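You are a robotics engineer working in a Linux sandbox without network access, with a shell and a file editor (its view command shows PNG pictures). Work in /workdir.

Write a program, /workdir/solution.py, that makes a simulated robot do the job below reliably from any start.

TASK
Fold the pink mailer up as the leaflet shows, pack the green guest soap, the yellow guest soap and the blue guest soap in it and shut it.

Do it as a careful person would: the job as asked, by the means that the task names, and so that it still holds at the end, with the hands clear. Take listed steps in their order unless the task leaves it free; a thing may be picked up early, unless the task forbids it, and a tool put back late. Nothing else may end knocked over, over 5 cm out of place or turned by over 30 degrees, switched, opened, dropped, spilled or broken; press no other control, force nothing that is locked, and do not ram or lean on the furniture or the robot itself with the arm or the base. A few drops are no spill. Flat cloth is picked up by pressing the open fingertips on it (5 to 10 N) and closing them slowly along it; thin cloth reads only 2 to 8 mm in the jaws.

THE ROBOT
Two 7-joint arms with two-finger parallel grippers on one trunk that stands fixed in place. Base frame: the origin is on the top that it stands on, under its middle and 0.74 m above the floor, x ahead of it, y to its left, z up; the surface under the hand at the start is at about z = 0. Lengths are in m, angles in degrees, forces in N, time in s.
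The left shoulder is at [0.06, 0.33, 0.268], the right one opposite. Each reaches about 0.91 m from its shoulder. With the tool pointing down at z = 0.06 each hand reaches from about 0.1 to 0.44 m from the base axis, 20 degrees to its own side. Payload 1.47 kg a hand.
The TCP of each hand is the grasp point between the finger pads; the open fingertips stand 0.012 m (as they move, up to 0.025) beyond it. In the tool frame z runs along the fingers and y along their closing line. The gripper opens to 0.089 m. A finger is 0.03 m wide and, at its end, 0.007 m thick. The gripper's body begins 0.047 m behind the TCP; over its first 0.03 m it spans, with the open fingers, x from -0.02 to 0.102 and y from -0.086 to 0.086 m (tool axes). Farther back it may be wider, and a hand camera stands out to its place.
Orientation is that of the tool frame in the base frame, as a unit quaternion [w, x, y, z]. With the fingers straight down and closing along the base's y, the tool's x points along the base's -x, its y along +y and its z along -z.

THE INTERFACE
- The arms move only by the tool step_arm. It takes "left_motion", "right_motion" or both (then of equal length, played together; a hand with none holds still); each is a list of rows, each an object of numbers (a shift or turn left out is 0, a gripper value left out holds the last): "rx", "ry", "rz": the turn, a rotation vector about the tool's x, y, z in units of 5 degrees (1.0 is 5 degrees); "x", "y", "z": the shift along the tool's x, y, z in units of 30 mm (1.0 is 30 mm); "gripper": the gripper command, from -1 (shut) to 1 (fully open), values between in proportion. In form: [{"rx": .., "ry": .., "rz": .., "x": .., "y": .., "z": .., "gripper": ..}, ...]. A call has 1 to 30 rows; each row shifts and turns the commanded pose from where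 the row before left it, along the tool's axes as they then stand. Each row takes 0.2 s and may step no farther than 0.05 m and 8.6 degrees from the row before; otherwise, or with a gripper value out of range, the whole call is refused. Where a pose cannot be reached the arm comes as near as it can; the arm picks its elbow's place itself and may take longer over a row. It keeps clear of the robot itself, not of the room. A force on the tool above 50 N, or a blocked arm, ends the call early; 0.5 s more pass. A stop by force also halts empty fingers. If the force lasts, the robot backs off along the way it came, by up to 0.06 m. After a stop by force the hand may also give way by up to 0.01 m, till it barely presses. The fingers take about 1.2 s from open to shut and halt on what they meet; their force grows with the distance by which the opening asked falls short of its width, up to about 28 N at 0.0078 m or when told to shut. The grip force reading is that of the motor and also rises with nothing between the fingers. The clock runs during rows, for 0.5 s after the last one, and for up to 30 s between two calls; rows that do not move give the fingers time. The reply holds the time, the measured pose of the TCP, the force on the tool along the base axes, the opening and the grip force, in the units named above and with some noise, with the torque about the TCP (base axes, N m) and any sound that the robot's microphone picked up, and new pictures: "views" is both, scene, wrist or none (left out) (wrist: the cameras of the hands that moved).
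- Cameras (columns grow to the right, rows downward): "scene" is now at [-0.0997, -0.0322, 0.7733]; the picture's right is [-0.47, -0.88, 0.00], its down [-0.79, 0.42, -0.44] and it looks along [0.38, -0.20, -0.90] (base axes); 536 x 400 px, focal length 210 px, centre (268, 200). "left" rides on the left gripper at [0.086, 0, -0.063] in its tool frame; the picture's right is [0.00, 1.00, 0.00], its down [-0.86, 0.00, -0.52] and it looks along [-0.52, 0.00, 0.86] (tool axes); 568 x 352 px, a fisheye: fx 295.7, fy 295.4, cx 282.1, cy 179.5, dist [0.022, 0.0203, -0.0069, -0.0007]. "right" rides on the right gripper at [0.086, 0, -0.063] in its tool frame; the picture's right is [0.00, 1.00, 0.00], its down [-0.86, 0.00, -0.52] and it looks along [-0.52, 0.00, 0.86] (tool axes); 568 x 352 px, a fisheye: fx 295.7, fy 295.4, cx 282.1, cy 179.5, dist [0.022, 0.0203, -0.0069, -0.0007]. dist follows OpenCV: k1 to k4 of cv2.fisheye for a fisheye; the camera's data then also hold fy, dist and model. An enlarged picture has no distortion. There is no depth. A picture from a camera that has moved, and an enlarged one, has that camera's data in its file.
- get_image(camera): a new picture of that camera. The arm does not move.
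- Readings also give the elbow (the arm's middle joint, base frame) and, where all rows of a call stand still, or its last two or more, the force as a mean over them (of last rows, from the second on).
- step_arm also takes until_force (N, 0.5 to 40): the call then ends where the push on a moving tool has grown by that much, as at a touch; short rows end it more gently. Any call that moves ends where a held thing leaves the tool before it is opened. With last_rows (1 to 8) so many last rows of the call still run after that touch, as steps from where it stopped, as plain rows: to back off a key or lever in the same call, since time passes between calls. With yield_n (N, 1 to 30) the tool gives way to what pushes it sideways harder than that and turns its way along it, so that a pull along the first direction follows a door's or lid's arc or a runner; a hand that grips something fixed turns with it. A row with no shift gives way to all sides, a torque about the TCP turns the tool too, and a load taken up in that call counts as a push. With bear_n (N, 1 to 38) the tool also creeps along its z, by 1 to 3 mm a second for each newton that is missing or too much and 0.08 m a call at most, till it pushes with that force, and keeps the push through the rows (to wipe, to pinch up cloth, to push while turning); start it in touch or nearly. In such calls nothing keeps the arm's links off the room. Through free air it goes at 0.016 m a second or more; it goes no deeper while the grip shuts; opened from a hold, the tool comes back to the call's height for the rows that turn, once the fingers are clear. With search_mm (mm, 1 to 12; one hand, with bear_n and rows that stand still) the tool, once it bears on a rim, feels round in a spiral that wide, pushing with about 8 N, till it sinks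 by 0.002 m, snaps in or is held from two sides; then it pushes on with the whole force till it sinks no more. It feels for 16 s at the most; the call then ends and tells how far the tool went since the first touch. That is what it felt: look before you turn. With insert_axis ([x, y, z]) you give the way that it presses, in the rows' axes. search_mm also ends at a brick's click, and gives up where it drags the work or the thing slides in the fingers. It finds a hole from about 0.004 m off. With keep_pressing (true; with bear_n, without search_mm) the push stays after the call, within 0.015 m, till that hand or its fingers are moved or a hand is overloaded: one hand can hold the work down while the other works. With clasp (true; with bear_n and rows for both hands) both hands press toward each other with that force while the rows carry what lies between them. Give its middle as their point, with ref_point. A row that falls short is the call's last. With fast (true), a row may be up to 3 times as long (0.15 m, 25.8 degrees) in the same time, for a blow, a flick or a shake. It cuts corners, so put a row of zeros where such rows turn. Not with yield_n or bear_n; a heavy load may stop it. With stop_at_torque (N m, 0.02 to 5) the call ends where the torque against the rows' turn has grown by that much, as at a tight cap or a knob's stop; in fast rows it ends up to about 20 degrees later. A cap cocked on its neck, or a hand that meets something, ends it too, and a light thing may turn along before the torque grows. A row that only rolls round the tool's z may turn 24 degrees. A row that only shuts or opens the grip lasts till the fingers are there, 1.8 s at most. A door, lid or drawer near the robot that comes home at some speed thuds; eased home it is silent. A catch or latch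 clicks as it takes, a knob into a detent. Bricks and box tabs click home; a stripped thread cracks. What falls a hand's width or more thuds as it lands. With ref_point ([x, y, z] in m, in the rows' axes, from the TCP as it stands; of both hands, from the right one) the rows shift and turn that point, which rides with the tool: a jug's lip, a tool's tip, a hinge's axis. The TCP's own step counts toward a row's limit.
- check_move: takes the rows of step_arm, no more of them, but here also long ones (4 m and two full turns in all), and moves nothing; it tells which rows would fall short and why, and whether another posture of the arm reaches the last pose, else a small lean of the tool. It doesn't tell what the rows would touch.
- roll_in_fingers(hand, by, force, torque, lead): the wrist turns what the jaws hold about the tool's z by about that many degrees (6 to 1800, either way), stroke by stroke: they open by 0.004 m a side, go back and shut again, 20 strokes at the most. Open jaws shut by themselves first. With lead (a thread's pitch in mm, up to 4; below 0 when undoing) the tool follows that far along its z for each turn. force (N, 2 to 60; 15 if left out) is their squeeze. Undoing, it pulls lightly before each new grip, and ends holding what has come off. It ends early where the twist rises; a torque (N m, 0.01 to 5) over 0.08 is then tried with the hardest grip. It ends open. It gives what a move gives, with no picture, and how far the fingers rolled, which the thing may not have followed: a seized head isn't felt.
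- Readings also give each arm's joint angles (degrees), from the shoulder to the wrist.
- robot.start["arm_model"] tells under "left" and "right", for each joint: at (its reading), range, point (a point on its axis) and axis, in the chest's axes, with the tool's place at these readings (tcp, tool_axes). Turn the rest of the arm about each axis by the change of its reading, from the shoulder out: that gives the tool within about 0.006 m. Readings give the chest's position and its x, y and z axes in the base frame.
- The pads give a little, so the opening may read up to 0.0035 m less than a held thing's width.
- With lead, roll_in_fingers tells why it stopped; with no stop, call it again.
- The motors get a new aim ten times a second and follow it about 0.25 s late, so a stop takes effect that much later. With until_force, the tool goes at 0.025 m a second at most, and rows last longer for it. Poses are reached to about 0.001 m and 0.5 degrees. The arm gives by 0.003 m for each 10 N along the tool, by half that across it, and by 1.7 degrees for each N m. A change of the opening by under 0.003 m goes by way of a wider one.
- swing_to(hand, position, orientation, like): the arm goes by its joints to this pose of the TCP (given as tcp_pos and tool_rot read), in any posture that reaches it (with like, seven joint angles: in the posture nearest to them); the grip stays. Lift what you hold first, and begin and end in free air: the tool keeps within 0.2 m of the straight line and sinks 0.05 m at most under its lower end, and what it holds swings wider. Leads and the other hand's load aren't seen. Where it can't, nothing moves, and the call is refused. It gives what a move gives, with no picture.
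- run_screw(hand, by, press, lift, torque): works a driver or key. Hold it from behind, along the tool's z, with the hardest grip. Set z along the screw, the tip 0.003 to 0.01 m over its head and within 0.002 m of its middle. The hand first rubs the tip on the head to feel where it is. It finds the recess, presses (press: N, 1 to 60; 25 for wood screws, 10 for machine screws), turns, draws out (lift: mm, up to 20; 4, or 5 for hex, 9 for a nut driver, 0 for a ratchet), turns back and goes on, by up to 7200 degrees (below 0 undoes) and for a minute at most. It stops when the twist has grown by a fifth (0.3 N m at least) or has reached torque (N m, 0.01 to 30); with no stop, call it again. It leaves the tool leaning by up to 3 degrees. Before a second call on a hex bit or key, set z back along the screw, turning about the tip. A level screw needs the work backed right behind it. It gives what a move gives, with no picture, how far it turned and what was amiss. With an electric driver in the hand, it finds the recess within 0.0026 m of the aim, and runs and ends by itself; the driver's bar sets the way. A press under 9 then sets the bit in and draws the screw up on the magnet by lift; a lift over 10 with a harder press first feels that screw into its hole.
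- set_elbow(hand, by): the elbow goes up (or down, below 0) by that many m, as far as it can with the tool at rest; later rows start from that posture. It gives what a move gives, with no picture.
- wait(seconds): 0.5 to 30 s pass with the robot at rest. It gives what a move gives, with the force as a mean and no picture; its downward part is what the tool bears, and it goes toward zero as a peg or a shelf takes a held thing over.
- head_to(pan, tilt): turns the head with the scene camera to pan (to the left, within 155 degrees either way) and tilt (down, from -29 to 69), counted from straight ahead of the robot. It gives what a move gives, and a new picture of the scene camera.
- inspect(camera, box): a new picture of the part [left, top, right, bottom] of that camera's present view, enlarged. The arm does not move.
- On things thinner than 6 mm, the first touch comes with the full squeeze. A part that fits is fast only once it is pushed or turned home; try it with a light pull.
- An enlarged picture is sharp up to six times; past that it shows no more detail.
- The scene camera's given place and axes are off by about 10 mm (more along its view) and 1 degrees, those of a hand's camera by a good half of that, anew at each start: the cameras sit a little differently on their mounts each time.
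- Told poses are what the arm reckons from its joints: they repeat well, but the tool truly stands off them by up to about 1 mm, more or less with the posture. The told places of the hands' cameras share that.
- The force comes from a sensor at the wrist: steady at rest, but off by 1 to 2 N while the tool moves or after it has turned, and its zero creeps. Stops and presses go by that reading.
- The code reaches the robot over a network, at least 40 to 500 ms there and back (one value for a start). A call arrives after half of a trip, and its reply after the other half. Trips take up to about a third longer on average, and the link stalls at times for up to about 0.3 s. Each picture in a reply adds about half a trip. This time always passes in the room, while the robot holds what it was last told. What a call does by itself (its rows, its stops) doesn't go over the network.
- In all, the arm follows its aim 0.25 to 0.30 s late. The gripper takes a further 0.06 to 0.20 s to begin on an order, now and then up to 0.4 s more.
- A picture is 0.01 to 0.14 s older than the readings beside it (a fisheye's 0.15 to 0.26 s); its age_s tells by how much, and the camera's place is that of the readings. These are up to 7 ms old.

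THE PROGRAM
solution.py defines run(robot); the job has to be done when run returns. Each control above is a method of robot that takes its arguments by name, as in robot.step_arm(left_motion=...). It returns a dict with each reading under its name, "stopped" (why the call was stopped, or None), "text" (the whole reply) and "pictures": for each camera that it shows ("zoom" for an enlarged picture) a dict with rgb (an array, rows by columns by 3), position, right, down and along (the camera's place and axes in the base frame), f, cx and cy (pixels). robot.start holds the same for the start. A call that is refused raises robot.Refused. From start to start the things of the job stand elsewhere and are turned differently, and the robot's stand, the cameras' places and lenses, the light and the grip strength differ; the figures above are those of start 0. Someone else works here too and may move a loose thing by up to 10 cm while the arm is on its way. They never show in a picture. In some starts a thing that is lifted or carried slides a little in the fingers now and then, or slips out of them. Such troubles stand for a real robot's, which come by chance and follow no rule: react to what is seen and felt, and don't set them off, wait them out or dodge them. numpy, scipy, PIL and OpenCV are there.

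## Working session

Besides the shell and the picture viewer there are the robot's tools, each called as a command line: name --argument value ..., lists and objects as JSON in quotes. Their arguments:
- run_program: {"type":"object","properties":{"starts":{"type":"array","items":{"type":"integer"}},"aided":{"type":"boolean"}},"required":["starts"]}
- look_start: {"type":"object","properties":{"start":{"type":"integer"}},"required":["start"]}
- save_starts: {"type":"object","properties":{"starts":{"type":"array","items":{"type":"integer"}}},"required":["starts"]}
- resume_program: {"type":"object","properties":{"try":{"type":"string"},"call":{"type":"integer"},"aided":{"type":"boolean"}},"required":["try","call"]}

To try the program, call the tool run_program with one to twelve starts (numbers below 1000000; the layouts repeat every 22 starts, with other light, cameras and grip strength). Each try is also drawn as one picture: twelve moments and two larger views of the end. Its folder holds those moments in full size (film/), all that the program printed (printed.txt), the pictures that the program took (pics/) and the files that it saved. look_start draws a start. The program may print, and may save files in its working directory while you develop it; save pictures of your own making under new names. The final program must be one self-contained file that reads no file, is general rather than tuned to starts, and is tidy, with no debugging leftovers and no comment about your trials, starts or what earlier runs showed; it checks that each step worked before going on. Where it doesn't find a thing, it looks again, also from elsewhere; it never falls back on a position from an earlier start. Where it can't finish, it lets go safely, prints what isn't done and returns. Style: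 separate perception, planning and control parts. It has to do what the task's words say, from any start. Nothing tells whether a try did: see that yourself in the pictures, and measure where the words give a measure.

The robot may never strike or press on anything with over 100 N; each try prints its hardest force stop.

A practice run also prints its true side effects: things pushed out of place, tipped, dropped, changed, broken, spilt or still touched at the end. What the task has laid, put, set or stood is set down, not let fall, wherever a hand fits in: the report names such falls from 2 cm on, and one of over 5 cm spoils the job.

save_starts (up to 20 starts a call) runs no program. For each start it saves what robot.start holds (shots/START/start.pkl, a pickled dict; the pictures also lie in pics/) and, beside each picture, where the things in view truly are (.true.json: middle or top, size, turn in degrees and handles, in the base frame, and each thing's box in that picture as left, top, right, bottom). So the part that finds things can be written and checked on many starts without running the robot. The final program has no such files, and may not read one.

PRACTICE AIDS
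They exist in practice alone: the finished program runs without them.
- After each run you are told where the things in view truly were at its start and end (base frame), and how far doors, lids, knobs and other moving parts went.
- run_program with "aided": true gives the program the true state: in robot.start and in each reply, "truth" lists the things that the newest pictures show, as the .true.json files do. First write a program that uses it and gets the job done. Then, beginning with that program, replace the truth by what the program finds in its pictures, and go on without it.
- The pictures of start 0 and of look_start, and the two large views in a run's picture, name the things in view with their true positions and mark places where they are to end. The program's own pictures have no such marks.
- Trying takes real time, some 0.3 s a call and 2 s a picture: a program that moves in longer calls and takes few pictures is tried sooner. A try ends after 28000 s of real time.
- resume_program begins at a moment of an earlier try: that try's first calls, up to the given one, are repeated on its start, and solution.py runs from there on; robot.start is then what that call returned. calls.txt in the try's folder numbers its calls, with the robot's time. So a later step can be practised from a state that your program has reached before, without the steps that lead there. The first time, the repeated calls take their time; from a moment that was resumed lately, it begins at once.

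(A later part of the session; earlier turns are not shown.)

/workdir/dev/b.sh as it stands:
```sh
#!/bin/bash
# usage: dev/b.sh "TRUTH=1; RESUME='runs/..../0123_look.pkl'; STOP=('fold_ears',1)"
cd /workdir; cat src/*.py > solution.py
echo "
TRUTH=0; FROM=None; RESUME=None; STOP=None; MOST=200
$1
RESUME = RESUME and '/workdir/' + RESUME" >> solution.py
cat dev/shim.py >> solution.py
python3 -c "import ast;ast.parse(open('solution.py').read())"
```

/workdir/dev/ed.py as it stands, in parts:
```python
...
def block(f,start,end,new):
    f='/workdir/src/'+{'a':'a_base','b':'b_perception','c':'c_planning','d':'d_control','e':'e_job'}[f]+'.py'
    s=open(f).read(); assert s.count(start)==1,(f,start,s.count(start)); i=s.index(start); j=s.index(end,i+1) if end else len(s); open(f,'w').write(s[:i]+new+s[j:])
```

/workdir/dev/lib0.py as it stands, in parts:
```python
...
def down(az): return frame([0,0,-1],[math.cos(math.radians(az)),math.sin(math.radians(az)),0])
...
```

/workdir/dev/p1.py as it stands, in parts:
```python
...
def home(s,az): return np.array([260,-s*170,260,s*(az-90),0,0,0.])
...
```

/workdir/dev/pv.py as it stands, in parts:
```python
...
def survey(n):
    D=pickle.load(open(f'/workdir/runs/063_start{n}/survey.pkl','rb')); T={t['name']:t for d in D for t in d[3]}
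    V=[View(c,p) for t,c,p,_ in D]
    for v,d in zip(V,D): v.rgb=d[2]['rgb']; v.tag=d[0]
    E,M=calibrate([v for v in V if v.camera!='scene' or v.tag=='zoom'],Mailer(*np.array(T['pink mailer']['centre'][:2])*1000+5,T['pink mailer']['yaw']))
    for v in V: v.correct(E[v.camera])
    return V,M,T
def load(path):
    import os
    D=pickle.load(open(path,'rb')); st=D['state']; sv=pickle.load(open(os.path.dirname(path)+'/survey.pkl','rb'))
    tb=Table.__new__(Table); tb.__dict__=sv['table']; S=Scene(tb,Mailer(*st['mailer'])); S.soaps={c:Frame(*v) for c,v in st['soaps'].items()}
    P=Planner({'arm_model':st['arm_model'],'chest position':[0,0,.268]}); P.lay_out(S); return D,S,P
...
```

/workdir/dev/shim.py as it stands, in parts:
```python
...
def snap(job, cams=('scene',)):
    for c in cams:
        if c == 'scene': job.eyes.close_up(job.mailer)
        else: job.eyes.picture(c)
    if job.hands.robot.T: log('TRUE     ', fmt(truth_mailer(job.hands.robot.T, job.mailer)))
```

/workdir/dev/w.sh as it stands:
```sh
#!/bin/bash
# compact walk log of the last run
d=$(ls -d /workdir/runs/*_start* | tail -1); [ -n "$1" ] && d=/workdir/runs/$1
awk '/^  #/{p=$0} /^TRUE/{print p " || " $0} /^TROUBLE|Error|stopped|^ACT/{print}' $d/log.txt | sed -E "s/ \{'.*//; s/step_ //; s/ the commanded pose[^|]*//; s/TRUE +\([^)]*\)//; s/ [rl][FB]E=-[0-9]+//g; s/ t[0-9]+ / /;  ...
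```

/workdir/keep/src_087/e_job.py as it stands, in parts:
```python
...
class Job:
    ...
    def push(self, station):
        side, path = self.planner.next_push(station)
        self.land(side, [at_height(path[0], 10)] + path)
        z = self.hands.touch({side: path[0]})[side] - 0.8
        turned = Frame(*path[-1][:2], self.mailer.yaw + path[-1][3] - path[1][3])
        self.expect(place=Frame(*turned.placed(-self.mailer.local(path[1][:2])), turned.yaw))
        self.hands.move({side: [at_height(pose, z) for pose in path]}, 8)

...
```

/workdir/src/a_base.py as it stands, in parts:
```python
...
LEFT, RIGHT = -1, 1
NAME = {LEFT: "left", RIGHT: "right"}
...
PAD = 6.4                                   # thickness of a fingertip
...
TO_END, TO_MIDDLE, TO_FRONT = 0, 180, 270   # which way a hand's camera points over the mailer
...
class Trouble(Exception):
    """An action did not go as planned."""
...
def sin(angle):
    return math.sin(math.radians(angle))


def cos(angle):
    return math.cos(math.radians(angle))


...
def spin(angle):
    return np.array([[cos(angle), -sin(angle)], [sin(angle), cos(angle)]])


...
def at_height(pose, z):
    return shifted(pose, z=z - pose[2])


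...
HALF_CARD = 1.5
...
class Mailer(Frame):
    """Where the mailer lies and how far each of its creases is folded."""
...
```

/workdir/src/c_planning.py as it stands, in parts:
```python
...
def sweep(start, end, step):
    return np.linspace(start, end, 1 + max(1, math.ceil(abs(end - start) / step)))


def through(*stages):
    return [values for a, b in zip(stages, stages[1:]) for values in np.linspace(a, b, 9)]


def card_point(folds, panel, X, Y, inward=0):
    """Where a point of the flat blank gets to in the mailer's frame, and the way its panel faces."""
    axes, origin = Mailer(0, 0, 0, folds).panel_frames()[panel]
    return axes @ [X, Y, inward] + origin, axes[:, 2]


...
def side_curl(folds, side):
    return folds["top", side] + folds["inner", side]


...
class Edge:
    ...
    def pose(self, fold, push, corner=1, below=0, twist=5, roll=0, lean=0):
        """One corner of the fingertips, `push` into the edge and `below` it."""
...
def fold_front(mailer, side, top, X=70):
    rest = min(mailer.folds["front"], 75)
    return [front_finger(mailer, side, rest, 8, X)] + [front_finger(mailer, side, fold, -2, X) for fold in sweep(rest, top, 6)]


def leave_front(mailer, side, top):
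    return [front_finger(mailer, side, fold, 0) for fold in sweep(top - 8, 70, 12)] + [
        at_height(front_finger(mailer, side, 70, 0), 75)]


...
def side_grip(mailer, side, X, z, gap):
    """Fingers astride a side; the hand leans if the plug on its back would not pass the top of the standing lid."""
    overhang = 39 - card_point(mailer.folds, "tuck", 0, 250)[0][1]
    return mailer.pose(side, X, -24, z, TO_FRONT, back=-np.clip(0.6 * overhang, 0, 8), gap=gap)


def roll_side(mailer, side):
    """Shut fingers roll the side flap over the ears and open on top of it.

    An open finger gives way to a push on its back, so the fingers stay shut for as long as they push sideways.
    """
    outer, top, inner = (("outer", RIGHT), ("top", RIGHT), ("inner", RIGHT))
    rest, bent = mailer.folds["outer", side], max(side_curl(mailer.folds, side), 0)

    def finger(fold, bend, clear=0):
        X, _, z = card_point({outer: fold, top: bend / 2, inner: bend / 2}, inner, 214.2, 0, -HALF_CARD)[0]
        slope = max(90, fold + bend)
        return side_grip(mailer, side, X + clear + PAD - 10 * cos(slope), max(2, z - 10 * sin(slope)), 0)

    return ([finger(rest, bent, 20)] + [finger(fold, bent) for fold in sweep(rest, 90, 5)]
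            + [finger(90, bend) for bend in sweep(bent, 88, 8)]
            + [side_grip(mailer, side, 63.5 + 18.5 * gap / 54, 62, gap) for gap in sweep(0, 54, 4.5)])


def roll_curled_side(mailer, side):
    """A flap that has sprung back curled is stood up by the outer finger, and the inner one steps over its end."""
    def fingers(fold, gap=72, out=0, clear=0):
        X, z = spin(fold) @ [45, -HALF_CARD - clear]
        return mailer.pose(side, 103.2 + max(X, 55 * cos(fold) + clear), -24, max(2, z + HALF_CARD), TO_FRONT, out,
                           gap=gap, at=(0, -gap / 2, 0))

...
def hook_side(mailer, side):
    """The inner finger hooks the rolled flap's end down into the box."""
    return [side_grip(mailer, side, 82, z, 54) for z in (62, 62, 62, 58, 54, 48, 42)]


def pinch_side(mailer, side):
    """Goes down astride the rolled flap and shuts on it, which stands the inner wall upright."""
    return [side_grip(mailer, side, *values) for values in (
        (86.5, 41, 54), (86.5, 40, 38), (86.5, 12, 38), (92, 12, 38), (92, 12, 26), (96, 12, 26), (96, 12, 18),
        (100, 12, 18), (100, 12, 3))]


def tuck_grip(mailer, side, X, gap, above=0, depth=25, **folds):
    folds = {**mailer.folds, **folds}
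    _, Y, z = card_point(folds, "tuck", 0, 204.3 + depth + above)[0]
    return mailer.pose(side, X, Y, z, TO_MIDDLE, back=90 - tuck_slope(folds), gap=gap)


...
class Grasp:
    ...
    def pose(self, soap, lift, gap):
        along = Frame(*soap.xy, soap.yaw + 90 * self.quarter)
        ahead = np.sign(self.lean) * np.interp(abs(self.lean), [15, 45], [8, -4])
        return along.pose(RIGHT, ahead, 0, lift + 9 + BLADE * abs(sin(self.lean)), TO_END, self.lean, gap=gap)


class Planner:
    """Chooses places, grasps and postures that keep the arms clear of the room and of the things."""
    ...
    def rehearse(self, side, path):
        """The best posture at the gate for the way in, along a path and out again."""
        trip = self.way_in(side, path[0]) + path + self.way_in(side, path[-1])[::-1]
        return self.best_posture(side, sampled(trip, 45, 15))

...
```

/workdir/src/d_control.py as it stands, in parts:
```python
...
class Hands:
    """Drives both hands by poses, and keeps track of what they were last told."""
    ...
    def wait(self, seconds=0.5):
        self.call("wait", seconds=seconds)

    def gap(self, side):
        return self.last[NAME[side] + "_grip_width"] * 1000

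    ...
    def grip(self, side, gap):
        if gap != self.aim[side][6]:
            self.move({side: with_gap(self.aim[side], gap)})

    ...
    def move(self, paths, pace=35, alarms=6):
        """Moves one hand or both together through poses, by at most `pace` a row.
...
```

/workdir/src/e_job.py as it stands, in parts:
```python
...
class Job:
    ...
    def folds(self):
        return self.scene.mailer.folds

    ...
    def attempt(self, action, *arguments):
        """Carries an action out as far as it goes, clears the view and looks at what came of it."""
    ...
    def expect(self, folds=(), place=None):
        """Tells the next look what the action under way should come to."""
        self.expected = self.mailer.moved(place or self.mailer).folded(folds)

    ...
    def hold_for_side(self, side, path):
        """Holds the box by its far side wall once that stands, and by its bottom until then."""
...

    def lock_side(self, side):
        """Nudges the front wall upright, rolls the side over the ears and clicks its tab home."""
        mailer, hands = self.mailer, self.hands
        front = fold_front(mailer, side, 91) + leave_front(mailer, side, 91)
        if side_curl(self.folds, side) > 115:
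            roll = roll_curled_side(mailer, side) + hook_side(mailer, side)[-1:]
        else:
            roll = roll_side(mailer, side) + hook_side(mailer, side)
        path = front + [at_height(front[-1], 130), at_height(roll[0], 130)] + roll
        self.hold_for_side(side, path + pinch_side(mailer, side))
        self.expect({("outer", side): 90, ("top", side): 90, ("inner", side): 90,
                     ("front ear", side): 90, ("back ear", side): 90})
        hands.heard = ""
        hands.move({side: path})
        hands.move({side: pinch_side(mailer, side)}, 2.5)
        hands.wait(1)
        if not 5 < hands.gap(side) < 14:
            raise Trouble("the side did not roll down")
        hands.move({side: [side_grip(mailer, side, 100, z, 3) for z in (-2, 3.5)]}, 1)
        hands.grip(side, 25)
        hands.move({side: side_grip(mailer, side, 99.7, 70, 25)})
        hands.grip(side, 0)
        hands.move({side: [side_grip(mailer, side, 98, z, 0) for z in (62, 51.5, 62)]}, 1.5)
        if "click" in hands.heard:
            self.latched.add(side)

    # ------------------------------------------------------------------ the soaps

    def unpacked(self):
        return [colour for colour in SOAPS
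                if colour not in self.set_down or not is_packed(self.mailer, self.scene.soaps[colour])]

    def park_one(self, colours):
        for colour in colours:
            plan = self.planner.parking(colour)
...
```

```bash
cd /workdir && python3 - <<'EOF'
import sys; sys.path.insert(0,'dev'); from ed import *
sub('c','''        X, z = spin(fold) @ [45, -HALF_CARD - clear]
        return mailer.pose(side, 103.2 + max(X, 55 * cos(fold) + clear), -24, max(2, z + HALF_CARD), TO_FRONT, out,
''','''        return mailer.pose(side, 104.7 + 53 * cos(fold) + clear, -24, max(2, 46.5 * sin(fold) - 0.7 * clear), TO_FRONT, out,
''')
sub('c','''def tuck_grip(''','''def pinch_side_low(mailer, side):
    """Where the tab sticks on the bottom, a lower pinch has more leverage."""
    return [side_grip(mailer, side, *values) for values in (
        (98, 12, 26), (98, 6, 26), (99, 7, 0), *[(100, 9, 0)] * 20, (100, 9, 16), (100, 12, 16), (100, 12, 3))]


def tuck_grip(''')
block('e','    def lock_side','    # ------------------------------------------------------------------ the soaps','''    def lock_side(self, side):
        """Nudges the front wall upright, rolls the side over the ears and clicks its tab home."""
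        mailer, hands, curl = self.mailer, self.hands, side_curl(self.folds, side)
        front = fold_front(mailer, side, 91) + leave_front(mailer, side, 91)
        roll = roll_curled_side(mailer, side) if curl > 63 else roll_side(mailer, side) + hook_side(mailer, side)
        path = front + [at_height(front[-1], 130), at_height(roll[0], 130)] + roll
        self.hold_for_side(side, path + pinch_side(mailer, side))
        self.expect({("outer", side): 90, ("top", side): 90, ("inner", side): 90,
                     ("front ear", side): 90, ("back ear", side): 90})
        hands.heard = ""
        hands.move({side: path})
        hands.move({side: pinch_side(mailer, side)}, 2.5)
        hands.wait(1)
        if 11 < hands.gap(side) < 26:
            hands.move({side: pinch_side_low(mailer, side)}, 1.5)
        if not 5 < hands.gap(side) < 14:
            raise Trouble("the side did not roll down")
        hands.move({side: [side_grip(mailer, side, 100, z, 3) for z in (-2, 3.5)]}, 1)
        hands.grip(side, 25)
        hands.move({side: side_grip(mailer, side, 99.7, 70, 25)})
        hands.grip(side, 0)
        hands.move({side: [side_grip(mailer, side, 98, z, 0) for z in (62, 51.5, 62)]}, 1.5)
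        if "click" in hands.heard or curl > 165:    # a side that was down already may have clicked before
            self.latched.add(side)

''')
EOF
cat > /tmp/x.txt <<'EOF'
RESUME='runs/098_start1/0428_look.pkl'
def main(J):
    H=J.hands; s=LEFT
    def mv(paths,pace=35,alarms=6):
        if pace==2.5:
            del H.move
            Hands.move(H,{s:paths[s][:3]},pace); raise Trouble('dev abort')
        return Hands.move(H,paths,pace,alarms)
    H.move=mv
    J.attempt(J.lock_side,s)
    real=H.call
    def call(name,**k):
        r=real(name,**k)
        if name in('step_arm',) and H.aim[LEFT][2]<66: snap(J)
        return r
    H.call=call
    J.attempt(J.lock_side,s)
EOF
dev/b.sh "$(cat dev/lk_common.txt /tmp/x.txt)"; grep -h -B3 -A2 "stopped.*[5-9][0-9] N\|force" runs/098_start7/log.txt runs/098_start36/log.txt | sed -E "s/ \{'.*//; s/step_ //" | cut -c1-250
```

```text
  #358 t838 l[-200.1,9.9,11.7] F[0,-1,0] g0.0 r[149.7,28.8,329.6] F[0,-1,1] g0.0 
  #359 t841 l[-198.9,10.6,2.3] F[-7,-8,26] g0.0 r[149.7,28.8,329.7] F[0,0,1] g0.0 
  #360 t842 l[-198.9,10.6,2.5] F[2,1,12] g0.0 r[149.7,28.7,329.6] F[0,0,1] g0.0 
  #361 t844 l[-199.1,11.1,2.7] F[-2,-1,6] g0.0 r[149.7,28.8,329.6] F[0,0,1] g0.0 stopped in row 3 (left hand): the force on the tool passed its limit at 52 N (the readings are from after the stop); the commanded pose is now the measured one
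TROUBLE stopped in row 3 (left hand): the force on the tool passed its limit at 52 N (the readings are from after the stop); the commanded pose is now the measured one [('fold_back', 1834), ('push_lid', 1823), ('hold_down', 1800), ('press', 1529), ('
  #362 t847 l[-199.3,11.2,249.5] F[0,-1,0] g0.0 r[149.7,28.8,329.6] F[0,0,1] g0.0 
  #363 t850 l[-372.0,61.6,248.2] F[0,0,0] g0.0 r[149.7,28.8,329.6] F[0,0,2] g0.0 
--
  #861 t2039 l[-110.5,-3.0,108.7] F[0,0,0] g0.0 r[110.9,27.8,330.1] F[0,0,1] g0.0 
  #862 t2040 l[-111.4,-2.9,108.5] F[0,1,0] g0.0 r[111.0,27.9,330.0] F[0,0,0] g0.0 
  #864 t2042 l[-111.6,-3.7,63.6] F[0,0,0] g0.0 r[111.0,27.8,330.1] F[0,0,0] g0.0 
  #865 t2048 l[-109.1,-2.8,52.5] F[-1,0,2] g0.0 r[111.0,27.9,330.1] F[0,0,0] g0.0 stopped in row 24 (left hand): the force on the tool passed its limit at 50 N (the readings are from after the stop); the commanded pose is now the measured one
TROUBLE stopped in row 24 (left hand): the force on the tool passed its limit at 50 N (the readings are from after the stop); the commanded pose is now the measured one [('bend_tuck', 2002), ('hold_by_rim', 1993), ('move', 1492)]
  #866 t2050 l[-108.9,-2.3,249.5] F[0,0,0] g0.0 r[111.0,27.8,330.0] F[0,0,0] g0.0 
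  #867 t2054 l[-409.7,63.8,249.3] F[0,0,0] g0.0 r[111.0,27.9,330.0] F[0,0,0] g0.0 
--
  #893 t2215 l[-110.8,-3.3,250.2] F[-3,-1,2] g0.0 r[100.1,48.4,330.1] F[-1,0,0] g0.0 
  #894 t2217 l[-111.5,-3.5,108.6] F[-2,-1,2] g0.0 r[100.1,48.4,330.1] F[-1,0,0] g0.0 
  #896 t2219 l[-110.9,-3.0,63.4] F[-3,-1,2] g0.0 r[100.1,48.4,330.1] F[-1,0,0] g0.0 
  #897 t2224 l[-108.4,-3.0,52.7] F[-4,-2,4] g0.0 r[100.1,48.4,330.1] F[-1,0,0] g0.0 stopped in row 22 (left hand): the force on the tool passed its limit at 50 N (the readings are from after the stop); the commanded pose is now the measured one
TROUBLE stopped in row 22 (left hand): the force on the tool passed its limit at 50 N (the readings are from after the stop); the commanded pose is now the measured one [('tuck_in', 2024), ('hold_by_rim', 1993), ('move', 1492)]
  #898 t2227 l[-109.9,-3.3,249.4] F[-3,-1,2] g0.0 r[100.1,48.4,330.1] F[-1,0,0] g0.0 
  #899 t2231 l[-422.5,71.1,249.3] F[-1,0,2] g0.0 r[100.1,48.4,330.1] F[-1,0,0] g0.0 
```

resume_program --try "098_start1" --call 428 --aided true

```text
start 1: the program ran to its end; ended at 1058 s after 54 calls; force stops 0; side effects: none; picture: runs/104_start1/film.png
truly, at the start (base frame, m): pink mailer middle [0.142, -0.131, 0.002], turned -84.0 degrees; green guest soap middle [0.297, 0.123, 0.01], turned 48.0 degrees; pink mailer inside top [0.146, -0.131, 0.003], turned -84.0 degrees; yellow guest soap middle [0.017, 0.218, 0.01], turned 141.0 degrees; blue guest soap middle [0.25, -0.337, 0.01], turned -127.0 degrees; mailer leaflet middle [0.519, -0.049, 0.133], turned -94.0 degrees; pink mailer tuck flap middle [0.369, -0.109, 0.002], turned to -0.0 degrees (shut 90.0, open 0.0); pink mailer left lid wing middle [0.286, -0.006, 0.002], turned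 to 0.0 degrees (shut 90.0, open 0.0); pink mailer lid middle [0.296, -0.116, 0.002], turned to -0.0 degrees (shut 90.0, open 0.0); pink mailer right lid wing middle [0.308, -0.227, 0.002], turned to 0.0 degrees (shut 90.0, open 0.0); pink mailer left back ear middle [0.207, -0.002, 0.002], turned to 0.0 degrees (shut 90.0, open 0.0); coffee soap bar middle [0.378, 0.28, 0.029], turned -92.0 degrees; pink mailer right back ear middle [0.231, -0.246, 0.002], turned to 0.0 degrees (shut 90.0, open 0.0); pink mailer back wall middle [0.22, -0.124, 0.002], turned to -0.0 degrees (shut 90.0, open 0.0); pink mailer right inner wall middle [0.161, -0.319, 0.002], turned to 0.0 degrees (shut 90.0, open 0.0); pink mailer right wall top middle [0.158, -0.291, 0.002], turned to 0.0 degrees (shut 90.0, open 0.0)
truly, at the end (base frame, m): pink mailer middle [0.27, -0.092, 0.002], turned -91.0 degrees; green guest soap middle [0.306, 0.374, 0.01], turned 10.0 degrees; pink mailer inside top [0.274, -0.092, 0.003], turned -91.0 degrees; yellow guest soap middle [0.217, 0.421, 0.01], turned -150.0 degrees; blue guest soap middle [0.305, -0.374, 0.01], turned 170.0 degrees; pink mailer tuck flap middle [0.319, -0.092, 0.177], turned to 0.1 degrees (shut 90.0, open 0.0); pink mailer right lid wing middle [0.322, -0.203, 0.105], turned to 0.0 degrees (shut 90.0, open 0.0); pink mailer lid middle [0.323, -0.092, 0.104], turned to 7.2 degrees (shut 90.0, open 0.0); pink mailer right back ear middle [0.326, -0.214, 0.026], turned to -12.0 degrees (shut 90.0, open 0.0); coffee soap bar middle [0.378, 0.28, 0.029], turned -92.0 degrees; pink mailer left lid wing middle [0.324, 0.019, 0.105], turned to 0.0 degrees (shut 90.0, open 0.0); pink mailer right front ear middle [0.211, -0.213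, 0.026], turned to -11.0 degrees (shut 90.0, open 0.0); pink mailer right wall top middle [0.268, -0.252, 0.002], turned to 0.3 degrees (shut 90.0, open 0.0); pink mailer left inner wall middle [0.271, 0.041, 0.066], turned to 18.9 degrees (shut 90.0, open 0.0); pink mailer right outer wall middle [0.268, -0.222, 0.002], turned to 0.0 degrees (shut 90.0, open 0.0); pink mailer right inner wall middle [0.268, -0.281, 0.002], turned to -0.0 degrees (shut 90.0, open 0.0)
truly, parts that move: pink mailer tuck flap turns from 90 (shut) to 0 (open) degrees: -0 at the start, -0 to 0.1 on the way, 0.1 at the end; pink mailer left lid wing turns from 90 (shut) to 0 (open) degrees: 0 at the start, 0 to 0 on the way, 0 at the end; pink mailer lid turns from 90 (shut) to 0 (open) degrees: -0 at the start, -0 to 7.2 on the way, 7.2 at the end; pink mailer right lid wing turns from 90 (shut) to 0 (open) degrees: 0 at the start, 0 to 0 on the way, 0 at the end; pink mailer left back ear turns from 90 (shut) to 0 (open) degrees: 0 at the start, 0 to 95.9 on the way, 91.2 at the end; pink mailer right back ear turns from 90 (shut) to 0 (open) degrees: 0 at the start, -12 to 0 on the way, -12 at the end; pink mailer back wall turns from 90 (shut) to 0 (open) degrees: -0 at the start, -0 to 85.8 on the way, 85.7 at the end; pink mailer right inner wall turns from 90 (shut) to 0 (open) degrees: 0 at the start, 0 to 0 on the way, -0 at the end
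lock side: dev abort
lock side: the arm has no room for that
The mailer is folded, packed and shut.
```

```bash
cd /workdir; dev/w.sh; grep LOOK runs/104_start1/log.txt | cut -c1-120
```

```text
 ||  F=84 B=83 L=7 lFE=96 lBE=94 lO=44
ACT #432 lock_side [-1]
  #448 l[-87.3,-23.7,36.5] F[0,0,0] g39.7 H[0,-1,1] stopped in row 7 (left hand): the held thing left the tool;
TROUBLE dev abort [('lock_side', 1904), ('mv', 2076)]
  #451 l[-82.4,-22.2,66.1] F[0,0,1] g38.1 H[-1,-1,2] stopped in row 8 (left hand): the held thing left the tool;
  #460 swing l[-332.2,30.4,329.9] F[-1,0,0] g0.0 r[147.6,32.1,329.8] F[0,-2,-3] g0.0  ||  F=90 B=82 L=7 lFE=90 lBE=94 lO=41 lT=51 lI=19
ACT #464 lock_side [-1]
TROUBLE the arm has no room for that [('lock_side', 1899), ('hold_for_side', 1816), ('hold_down', 1807), ('reach', 1713), ('hover', 1705)]
  #477 swing l[-331.8,30.8,329.9] F[-1,0,0] g0.0 r[147.9,34.9,330.4] F[-1,-2,-3] g0.0  ||  F=89 B=82 L=7 lFE=90 lBE=95 lO=41 lT=50 lI=19
LOOK #432 (274,-92,-90.2) F=84 B=83 L=11 lFE=96 lBE=94 lO=44 rFE=-12 rBE=-10 2.2s {'g': [304, 368, 8], 'b': [306, -374, 
LOOK #464 (271,-92,-90.5) F=90 B=82 L=12 lFE=90 lBE=94 lO=41 lT=51 lI=26 rFE=-12 rBE=-9 4.6s {'g': [304, 369, 7], 'b': [
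LOOK #481 (270,-92,-90.5) F=89 B=82 L=12 lFE=90 lBE=95 lO=41 lT=50 lI=25 rFE=-12 rBE=-8 3.5s {'g': [304, 369, 7], 'b': [
```

```bash
cd /workdir && sed -n 1,40p dev/pv.py | cut -c1-200; cat > /tmp/t1.py <<'EOF'
import sys,pickle,glob; sys.path.insert(0,'dev')
exec(''.join(open(f).read() for f in sorted(glob.glob('src/*.py'))))
sv=pickle.load(open('runs/098_start1/survey.pkl','rb'))
P=Planner({'arm_model':sv['arm_model'],'chest position':[0,0,0.2679]})
P.low[1],P.high[1]=-440,440
for side in NAME:
  for x,y in ((275,90),(270,55),(245,90),(245,55),(222,55)):
    m=Mailer(x,y*side,-90,{'back':86,'lid':7,'front':86,('outer',side):42,('top',side):51,('inner',side):20})
    out=[]
    for lean in (12,18,24,30,36):
        def fingers(fold, gap=72, out=0, clear=0):
            return m.pose(side, 104.7 + 53 * cos(fold) + clear, -24, max(2, 46.5 * sin(fold) - 0.7 * clear), TO_FRONT, out, gap=gap, at=(0, -gap / 2, 0))
        path=fold_front(m,side,91)+[fingers(42,clear=10),fingers(90),fingers(90,72,lean),fingers(90,50,lean)]+pinch_side(m,side)
        out.append(round(P.rehearse(side,path)[0]))
    print(side,x,y,out)
EOF
python3 /tmp/t1.py
```

```text
import pickle,time,glob,sys
for f in sorted(glob.glob('/workdir/src/[abc]*.py')): exec(compile(open(f).read(),f,'exec'))
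np.set_printoptions(suppress=True,linewidth=200,precision=2)
def draw(v,rgb,M,k=2,reach=3):
    im=cv2.resize(rgb[:,:,::-1],None,fx=k,fy=k,interpolation=cv2.INTER_CUBIC); F=M.panel_frames()
    for n in PANELS: cv2.polylines(im,[np.int32(((v.pixels(PANELS[n][3]@F[n][0][:,:2].T+F[n][1])+.5)*k-.5)*16)],True,(255,255,0),1,cv2.LINE_AA,4)
    c=Contour(v,M,reach)
    for p,m in zip(c.found,c.misses(F)): cv2.circle(im,tuple(np.int32((p+.5)*k-.5).tolist()),2,(0,255,0) if abs(m)<1 else (0,0,255),-1)
    return im
def survey(n):
    D=pickle.load(open(f'/workdir/runs/063_start{n}/survey.pkl','rb')); T={t['name']:t for d in D for t in d[3]}
    V=[View(c,p) for t,c,p,_ in D]
    for v,d in zip(V,D): v.rgb=d[2]['rgb']; v.tag=d[0]
    E,M=calibrate([v for v in V if v.camera!='scene' or v.tag=='zoom'],Mailer(*np.array(T['pink mailer']['centre'][:2])*1000+5,T['pink mailer']['yaw']))
    for v in V: v.correct(E[v.camera])
    return V,M,T
def load(path):
    import os
    D=pickle.load(open(path,'rb')); st=D['state']; sv=pickle.load(open(os.path.dirname(path)+'/survey.pkl','rb'))
    tb=Table.__new__(Table); tb.__dict__=sv['table']; S=Scene(tb,Mailer(*st['mailer'])); S.soaps={c:Frame(*v) for c,v in st['soaps'].items()}
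    P=Planner({'arm_model':st['arm_model'],'chest position':[0,0,.268]}); P.lay_out(S); return D,S,P
def load_sc(n,p=''):
    d,m,so=pickle.load(open(f'/tmp/sc{p}{n}.pkl','rb')); tb=Table.__new__(Table); tb.__dict__=d; S=Scene(tb,Mailer(*m)); S.soaps={c:Frame(*v) for c,v in so.items()}
    P=Planner(pickle.load(open(f'/workdir/shots/{n}/start.pkl','rb'))); P.lay_out(S); return S,P
def pic(p): p=dict(p); p['rgb']=cv2.imdecode(np.frombuffer(p['png'],np.uint8),1); return p
BOX={**{k:90 for k in PANELS if k!='bottom'},'lid':8,'tuck':0,('wing',1):0,('wing',-1):0}
def plan_map(S,extra=(),paths=()):
    tb=S.table; im=np.zeros(tb.SHAPE+(3,),np.uint8); im[tb.inset>0]=(60,110,60); im[tb.to_thing<0]=(200,200,200)
    im=cv2.resize(im,None,fx=2,fy=2,interpolation=0); px=lambda p:np.int32((np.asarray(p)[...,:2]-tb.CORNER)/2)[...,::-1].copy()
    for p,r in zip(POSTS,(51,66,66)): cv2.circle(im,tuple(px(p).tolist()),r//2,(30,30,30),-1)
    for i,M in enumerate([S.mailer,*extra]):
        for n,(a,o) in M.panel_frames().items(): cv2.polylines(im,[px(PANELS[n][3]@a[:,:2].T+o)],True,(180,120,255) if i==0 else (255,255-40*i%255,0),1)
    for c,f in S.soaps.items(): cv2.fillPoly(im,[px(f.placed(np.array([(35,22.),(35,-22),(-35,-22),(-35,22)])))],{'g':(0,255,0),'y':(0,255,255),'b':(255,100,0)}[c[0]])
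    for p in paths: cv2.polylines(im,[px(p)],False,(0,0,255),2)
    return im[::-1,::-1][:,100:900]
def terms(P,side,j):
    arm=P.arms[side]; points,axes,_=[x[0] for x in arm.forward(j[None])]; e,w=points[3],points[4]
    L=np.array([points[2],e+50*axes[3],e-50*axes[3],*np.linspace(e,w,5)[1:-1],w+30*axes[5],w-30*axes[5],points[6]])[:,:2]
    ends=np.minimum(j-arm.limits[:,0],arm.limits[:,1]-j)
    return {'wall':min((L-P.low).min(),(P.high-L).min())-50,'mast':np.linalg.norm(L,axis=1).min()-65,'cross':(165-side*L[:,1]).min(),'j%d'%(ends.argmin()+1):4*(ends.min()-1),'fold':4*(180-j[3]-.25*max
-1 275 90 [10, 0, -17, -55, -43]
-1 270 55 [-6, -8, -30, -50, -50]
-1 245 90 [11, -1, -12, -37, -49]
-1 245 55 [10, -10, -28, -42, -42]
-1 222 55 [-4, -5, -21, -41, -41]
1 275 90 [10, 0, -17, -55, -43]
1 270 55 [-6, -9, -30, -50, -50]
1 245 90 [11, -1, -12, -37, -49]
1 245 55 [10, -10, -28, -43, -43]
1 222 55 [-4, -5, -20, -41, -41]
```

```bash
cd /workdir && python3 - <<'EOF'
import sys; sys.path.insert(0,'dev'); from ed import *
block('c','def roll_side','def pinch_side(','''def lay_side_over(mailer, side):
    """Shut fingers stand the side up and lay its flap over the ears; an open one would give way to the push."""
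    outer, top, inner = (("outer", RIGHT), ("top", RIGHT), ("inner", RIGHT))
    rest, bent = mailer.folds["outer", side], max(side_curl(mailer.folds, side), 0)

    def finger(fold, bend, clear=0):
        X, _, z = card_point({outer: fold, top: bend / 2, inner: bend / 2}, inner, 214.2, 0, -HALF_CARD)[0]
        slope = max(90, fold + bend)
        return side_grip(mailer, side, X + clear + PAD - 10 * cos(slope), max(2, z - 10 * sin(slope)), 0)

    return ([finger(rest, bent, 20)] + [finger(fold, bent) for fold in sweep(rest, 90, 5)]
            + [finger(90, bend) for bend in sweep(bent, 88, 8)])


def roll_side(mailer, side):
    """Gets the open fingers astride the standing side, with the inner one hooking the flap's end down.

    A straight flap presses up on the fingers as they open, which keeps the side standing. One that has sprung back
    curled does not, so there the outer finger has to bring the side in.
    """
    def outer_finger(X, z, gap, out=0):
        return mailer.pose(side, X, -24, z, TO_FRONT, out, gap=gap, at=(0, -gap / 2, 0))

    rest, curl = min(mailer.folds["outer", side], 80), side_curl(mailer.folds, side)
    if curl < 58:
        return (lay_side_over(mailer, side)
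                + [side_grip(mailer, side, 63.5 + 18.5 * gap / 54, 62, gap) for gap in sweep(0, 54, 4.5)]
                + [side_grip(mailer, side, 82, z, 54) for z in (62, 62, 62, 58, 54, 48, 42)])
    if curl < 93:
        path = (lay_side_over(mailer, side) + [outer_finger(63.5 + 1.13 * gap, 61, gap) for gap in sweep(0, 64, 4.5)]
                + [outer_finger(*values) for values in through((136, 61, 64, 0), (135, 47, 64, 10), (106, 48, 54, 10))])
    else:
        path = ([outer_finger(104.7 + 53 * cos(fold), max(2, 48 * sin(fold)), 72) for fold in sweep(rest - 12, 90, 5)]
                + [outer_finger(104.7, 49.5, gap, 10) for gap in sweep(72, 50, 4.5)])
    return path + [outer_finger(104.7, 46.5, 50, out) for out in (7, 4, 0)]


''')
sub('e','''        roll = roll_curled_side(mailer, side) if curl > 63 else roll_side(mailer, side) + hook_side(mailer, side)
''','')
sub('e','''        front = fold_front(mailer, side, 91) + leave_front(mailer, side, 91)
        path''','''        front, roll = fold_front(mailer, side, 91) + leave_front(mailer, side, 91), roll_side(mailer, side)
        path''')
EOF
grep -n "hook_side\|roll_curled" -r src dev/*.py dev/*.txt | grep -v "^dev/[pt][0-9]" | head; dev/b.sh "$(cat dev/lk_common.txt /tmp/x.txt)"
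```

```text
(no output)
```

resume_program --try "098_start1" --call 428 --aided true

```text
start 1: the program ran to its end; ended at 1119 s after 78 calls; force stops 0; side effects: none; picture: runs/105_start1/film.png
truly, at the start (base frame, m): pink mailer middle [0.142, -0.131, 0.002], turned -84.0 degrees; green guest soap middle [0.297, 0.123, 0.01], turned 48.0 degrees; pink mailer inside top [0.146, -0.131, 0.003], turned -84.0 degrees; yellow guest soap middle [0.017, 0.218, 0.01], turned 141.0 degrees; blue guest soap middle [0.25, -0.337, 0.01], turned -127.0 degrees; mailer leaflet middle [0.519, -0.049, 0.133], turned -94.0 degrees; pink mailer tuck flap middle [0.369, -0.109, 0.002], turned to -0.0 degrees (shut 90.0, open 0.0); pink mailer left lid wing middle [0.286, -0.006, 0.002], turned to 0.0 degrees (shut 90.0, open 0.0); pink mailer lid middle [0.296, -0.116, 0.002], turned to -0.0 degrees (shut 90.0, open 0.0); pink mailer right lid wing middle [0.308, -0.227, 0.002], turned to 0.0 degrees (shut 90.0, open 0.0); pink mailer left back ear middle [0.207, -0.002, 0.002], turned to 0.0 degrees (shut 90.0, open 0.0); coffee soap bar middle [0.378, 0.28, 0.029], turned -92.0 degrees; pink mailer right back ear middle [0.231, -0.246, 0.002], turned to 0.0 degrees (shut 90.0, open 0.0); pink mailer back wall middle [0.22, -0.124, 0.002], turned to -0.0 degrees (shut 90.0, open 0.0); pink mailer right inner wall middle [0.161, -0.319, 0.002], turned to 0.0 degrees (shut 90.0, open 0.0); pink mailer right wall top middle [0.158, -0.291, 0.002], turned to 0.0 degrees (shut 90.0, open 0.0)
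truly, at the end (base frame, m): pink mailer middle [0.269, -0.087, 0.002], turned -90.0 degrees; green guest soap middle [0.306, 0.374, 0.01], turned 10.0 degrees; pink mailer inside top [0.273, -0.087, 0.003], turned -90.0 degrees; yellow guest soap middle [0.217, 0.421, 0.01], turned -150.0 degrees; blue guest soap middle [0.305, -0.374, 0.01], turned 170.0 degrees; pink mailer tuck flap middle [0.322, -0.087, 0.177], turned to 0.1 degrees (shut 90.0, open 0.0); pink mailer right lid wing middle [0.324, -0.198, 0.105], turned to 0.0 degrees (shut 90.0, open 0.0); pink mailer lid middle [0.324, -0.087, 0.104], turned to 7.1 degrees (shut 90.0, open 0.0); pink mailer right back ear middle [0.327, -0.209, 0.026], turned to -11.9 degrees (shut 90.0, open 0.0); pink mailer left lid wing middle [0.324, 0.024, 0.105], turned to 0.0 degrees (shut 90.0, open 0.0); coffee soap bar middle [0.378, 0.28, 0.029], turned -92.0 degrees; pink mailer right front ear middle [0.21, -0.209, 0.026], turned to -11.0 degrees (shut 90.0, open 0.0); pink mailer right wall top middle [0.269, -0.247, 0.002], turned to 0.9 degrees (shut 90.0, open 0.0); pink mailer right inner wall middle [0.269, -0.276, 0.002], turned to -0.0 degrees (shut 90.0, open 0.0); pink mailer right outer wall middle [0.269, -0.217, 0.002], turned to -0.0 degrees (shut 90.0, open 0.0); pink mailer left inner wall middle [0.269, 0.035, 0.069], turned to 18.7 degrees (shut 90.0, open 0.0)
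truly, parts that move: pink mailer tuck flap turns from 90 (shut) to 0 (open) degrees: -0 at the start, -0 to 0.1 on the way, 0.1 at the end; pink mailer left lid wing turns from 90 (shut) to 0 (open) degrees: 0 at the start, 0 to 0 on the way, 0 at the end; pink mailer lid turns from 90 (shut) to 0 (open) degrees: -0 at the start, -0 to 7.2 on the way, 7.1 at the end; pink mailer right lid wing turns from 90 (shut) to 0 (open) degrees: 0 at the start, 0 to 0 on the way, 0 at the end; pink mailer left back ear turns from 90 (shut) to 0 (open) degrees: 0 at the start, 0 to 145.5 on the way, 96.4 at the end; pink mailer right back ear turns from 90 (shut) to 0 (open) degrees: 0 at the start, -12 to 0 on the way, -11.9 at the end; pink mailer back wall turns from 90 (shut) to 0 (open) degrees: -0 at the start, -0 to 85.9 on the way, 84.5 at the end; pink mailer right inner wall turns from 90 (shut) to 0 (open) degrees: 0 at the start, 0 to 0 on the way, -0 at the end
lock side: dev abort
lock side: the side did not roll down
The mailer is folded, packed and shut.
```

```bash
cd /workdir; dev/w.sh; grep LOOK runs/105_start1/log.txt | cut -c1-120
```

```text
 ||  F=84 B=83 L=7 lFE=96 lBE=94 lO=44
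ACT #432 lock_side [-1]
  #450 l[-87.3,-23.9,34.9] F[-1,0,0] g38.7 H[0,-1,2] stopped in row 8 (left hand): the held thing left the tool;
TROUBLE dev abort [('lock_side', 1906), ('mv', 2078)]
  #453 l[-83.5,-23.1,65.2] F[0,0,0] g37.6 H[1,-1,4] stopped in row 8 (left hand): the held thing left the tool;
  #462 swing l[-332.7,30.1,330.2] F[0,0,0] g0.0 r[147.8,32.0,330.1] F[-1,-2,-3] g0.0  ||  F=89 B=83 L=7 lFE=90 lBE=90 lO=53 lT=33 lI=19
ACT #466 lock_side [-1]
  #478 l[-70.2,-89.0,39.4] F[-1,0,0] g0.0 H[0,-2,18]  ||  F=86 B=86 L=7 lFE=92 lBE=91 lO=51 lT=56 lI=19
  #481 l[-103.7,-24.4,57.2] F[-1,1,0] g64.0 H[1,-1,18]  ||  F=87 B=86 L=7 lFE=92 lBE=91 lO=41 lT=62 lI=19
  #483 l[-80.3,-23.5,52.7] F[-7,-2,15] g52.8 H[1,-1,17]  ||  F=87 B=86 L=7 lFE=147 lBE=146 lO=65 lT=101 lI=9
  #485 l[-91.2,-22.0,17.4] F[1,-3,6] g40.8 H[0,-1,2] stopped in row 24 (left hand): the held thing left the tool;
  #485 l[-91.2,-22.0,17.4] F[1,-3,6] g40.8 H[0,-1,2] stopped in row 24 (left hand): the held thing left the tool;||  F=81 B=86 L=7 lFE=108 lBE=96 lO=55 lT=87 lI=27
  #487 l[-91.2,-22.0,18.0] F[0,-1,8] g33.3 H[-2,-2,17]  ||  F=81 B=86 L=7 lFE=106 lBE=96 lO=54 lT=87 lI=28
  #489 l[-96.3,-21.9,16.8] F[3,-1,15] g31.7 H[-2,-2,17]  ||  F=82 B=86 L=7 lFE=99 lBE=96 lO=49 lT=84 lI=34
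TROUBLE the side did not roll down [('lock_side', 1911)]
  #492 l[-100.7,-23.4,12.9] F[-1,1,4] g52.5 H[-2,-2,17]  ||  F=84 B=86 L=7 lFE=84 lBE=96 lO=41 lT=88 lI=31
  #501 swing l[-331.8,29.9,329.6] F[-1,0,0] g0.0 r[148.7,34.8,330.1] F[-1,-2,-3] g0.0  ||  F=87 B=82 L=7 lFE=90 lBE=93 lO=50 lT=37 lI=19
LOOK #432 (274,-92,-90.2) F=84 B=83 L=11 lFE=96 lBE=94 lO=44 rFE=-12 rBE=-10 2.8s {'g': [304, 368, 8], 'b': [306, -374, 
LOOK #466 (272,-91,-90.5) F=89 B=83 L=11 lFE=90 lBE=90 lO=53 lT=33 lI=49 rFE=-12 rBE=-9 3.0s {'g': [304, 368, 8], 'b': [
LOOK #505 (269,-88,-90.1) F=87 B=82 L=10 lFE=90 lBE=93 lO=50 lT=37 lI=43 rFE=-12 rBE=-9 3.3s {'g': [304, 368, 9], 'b': [
```

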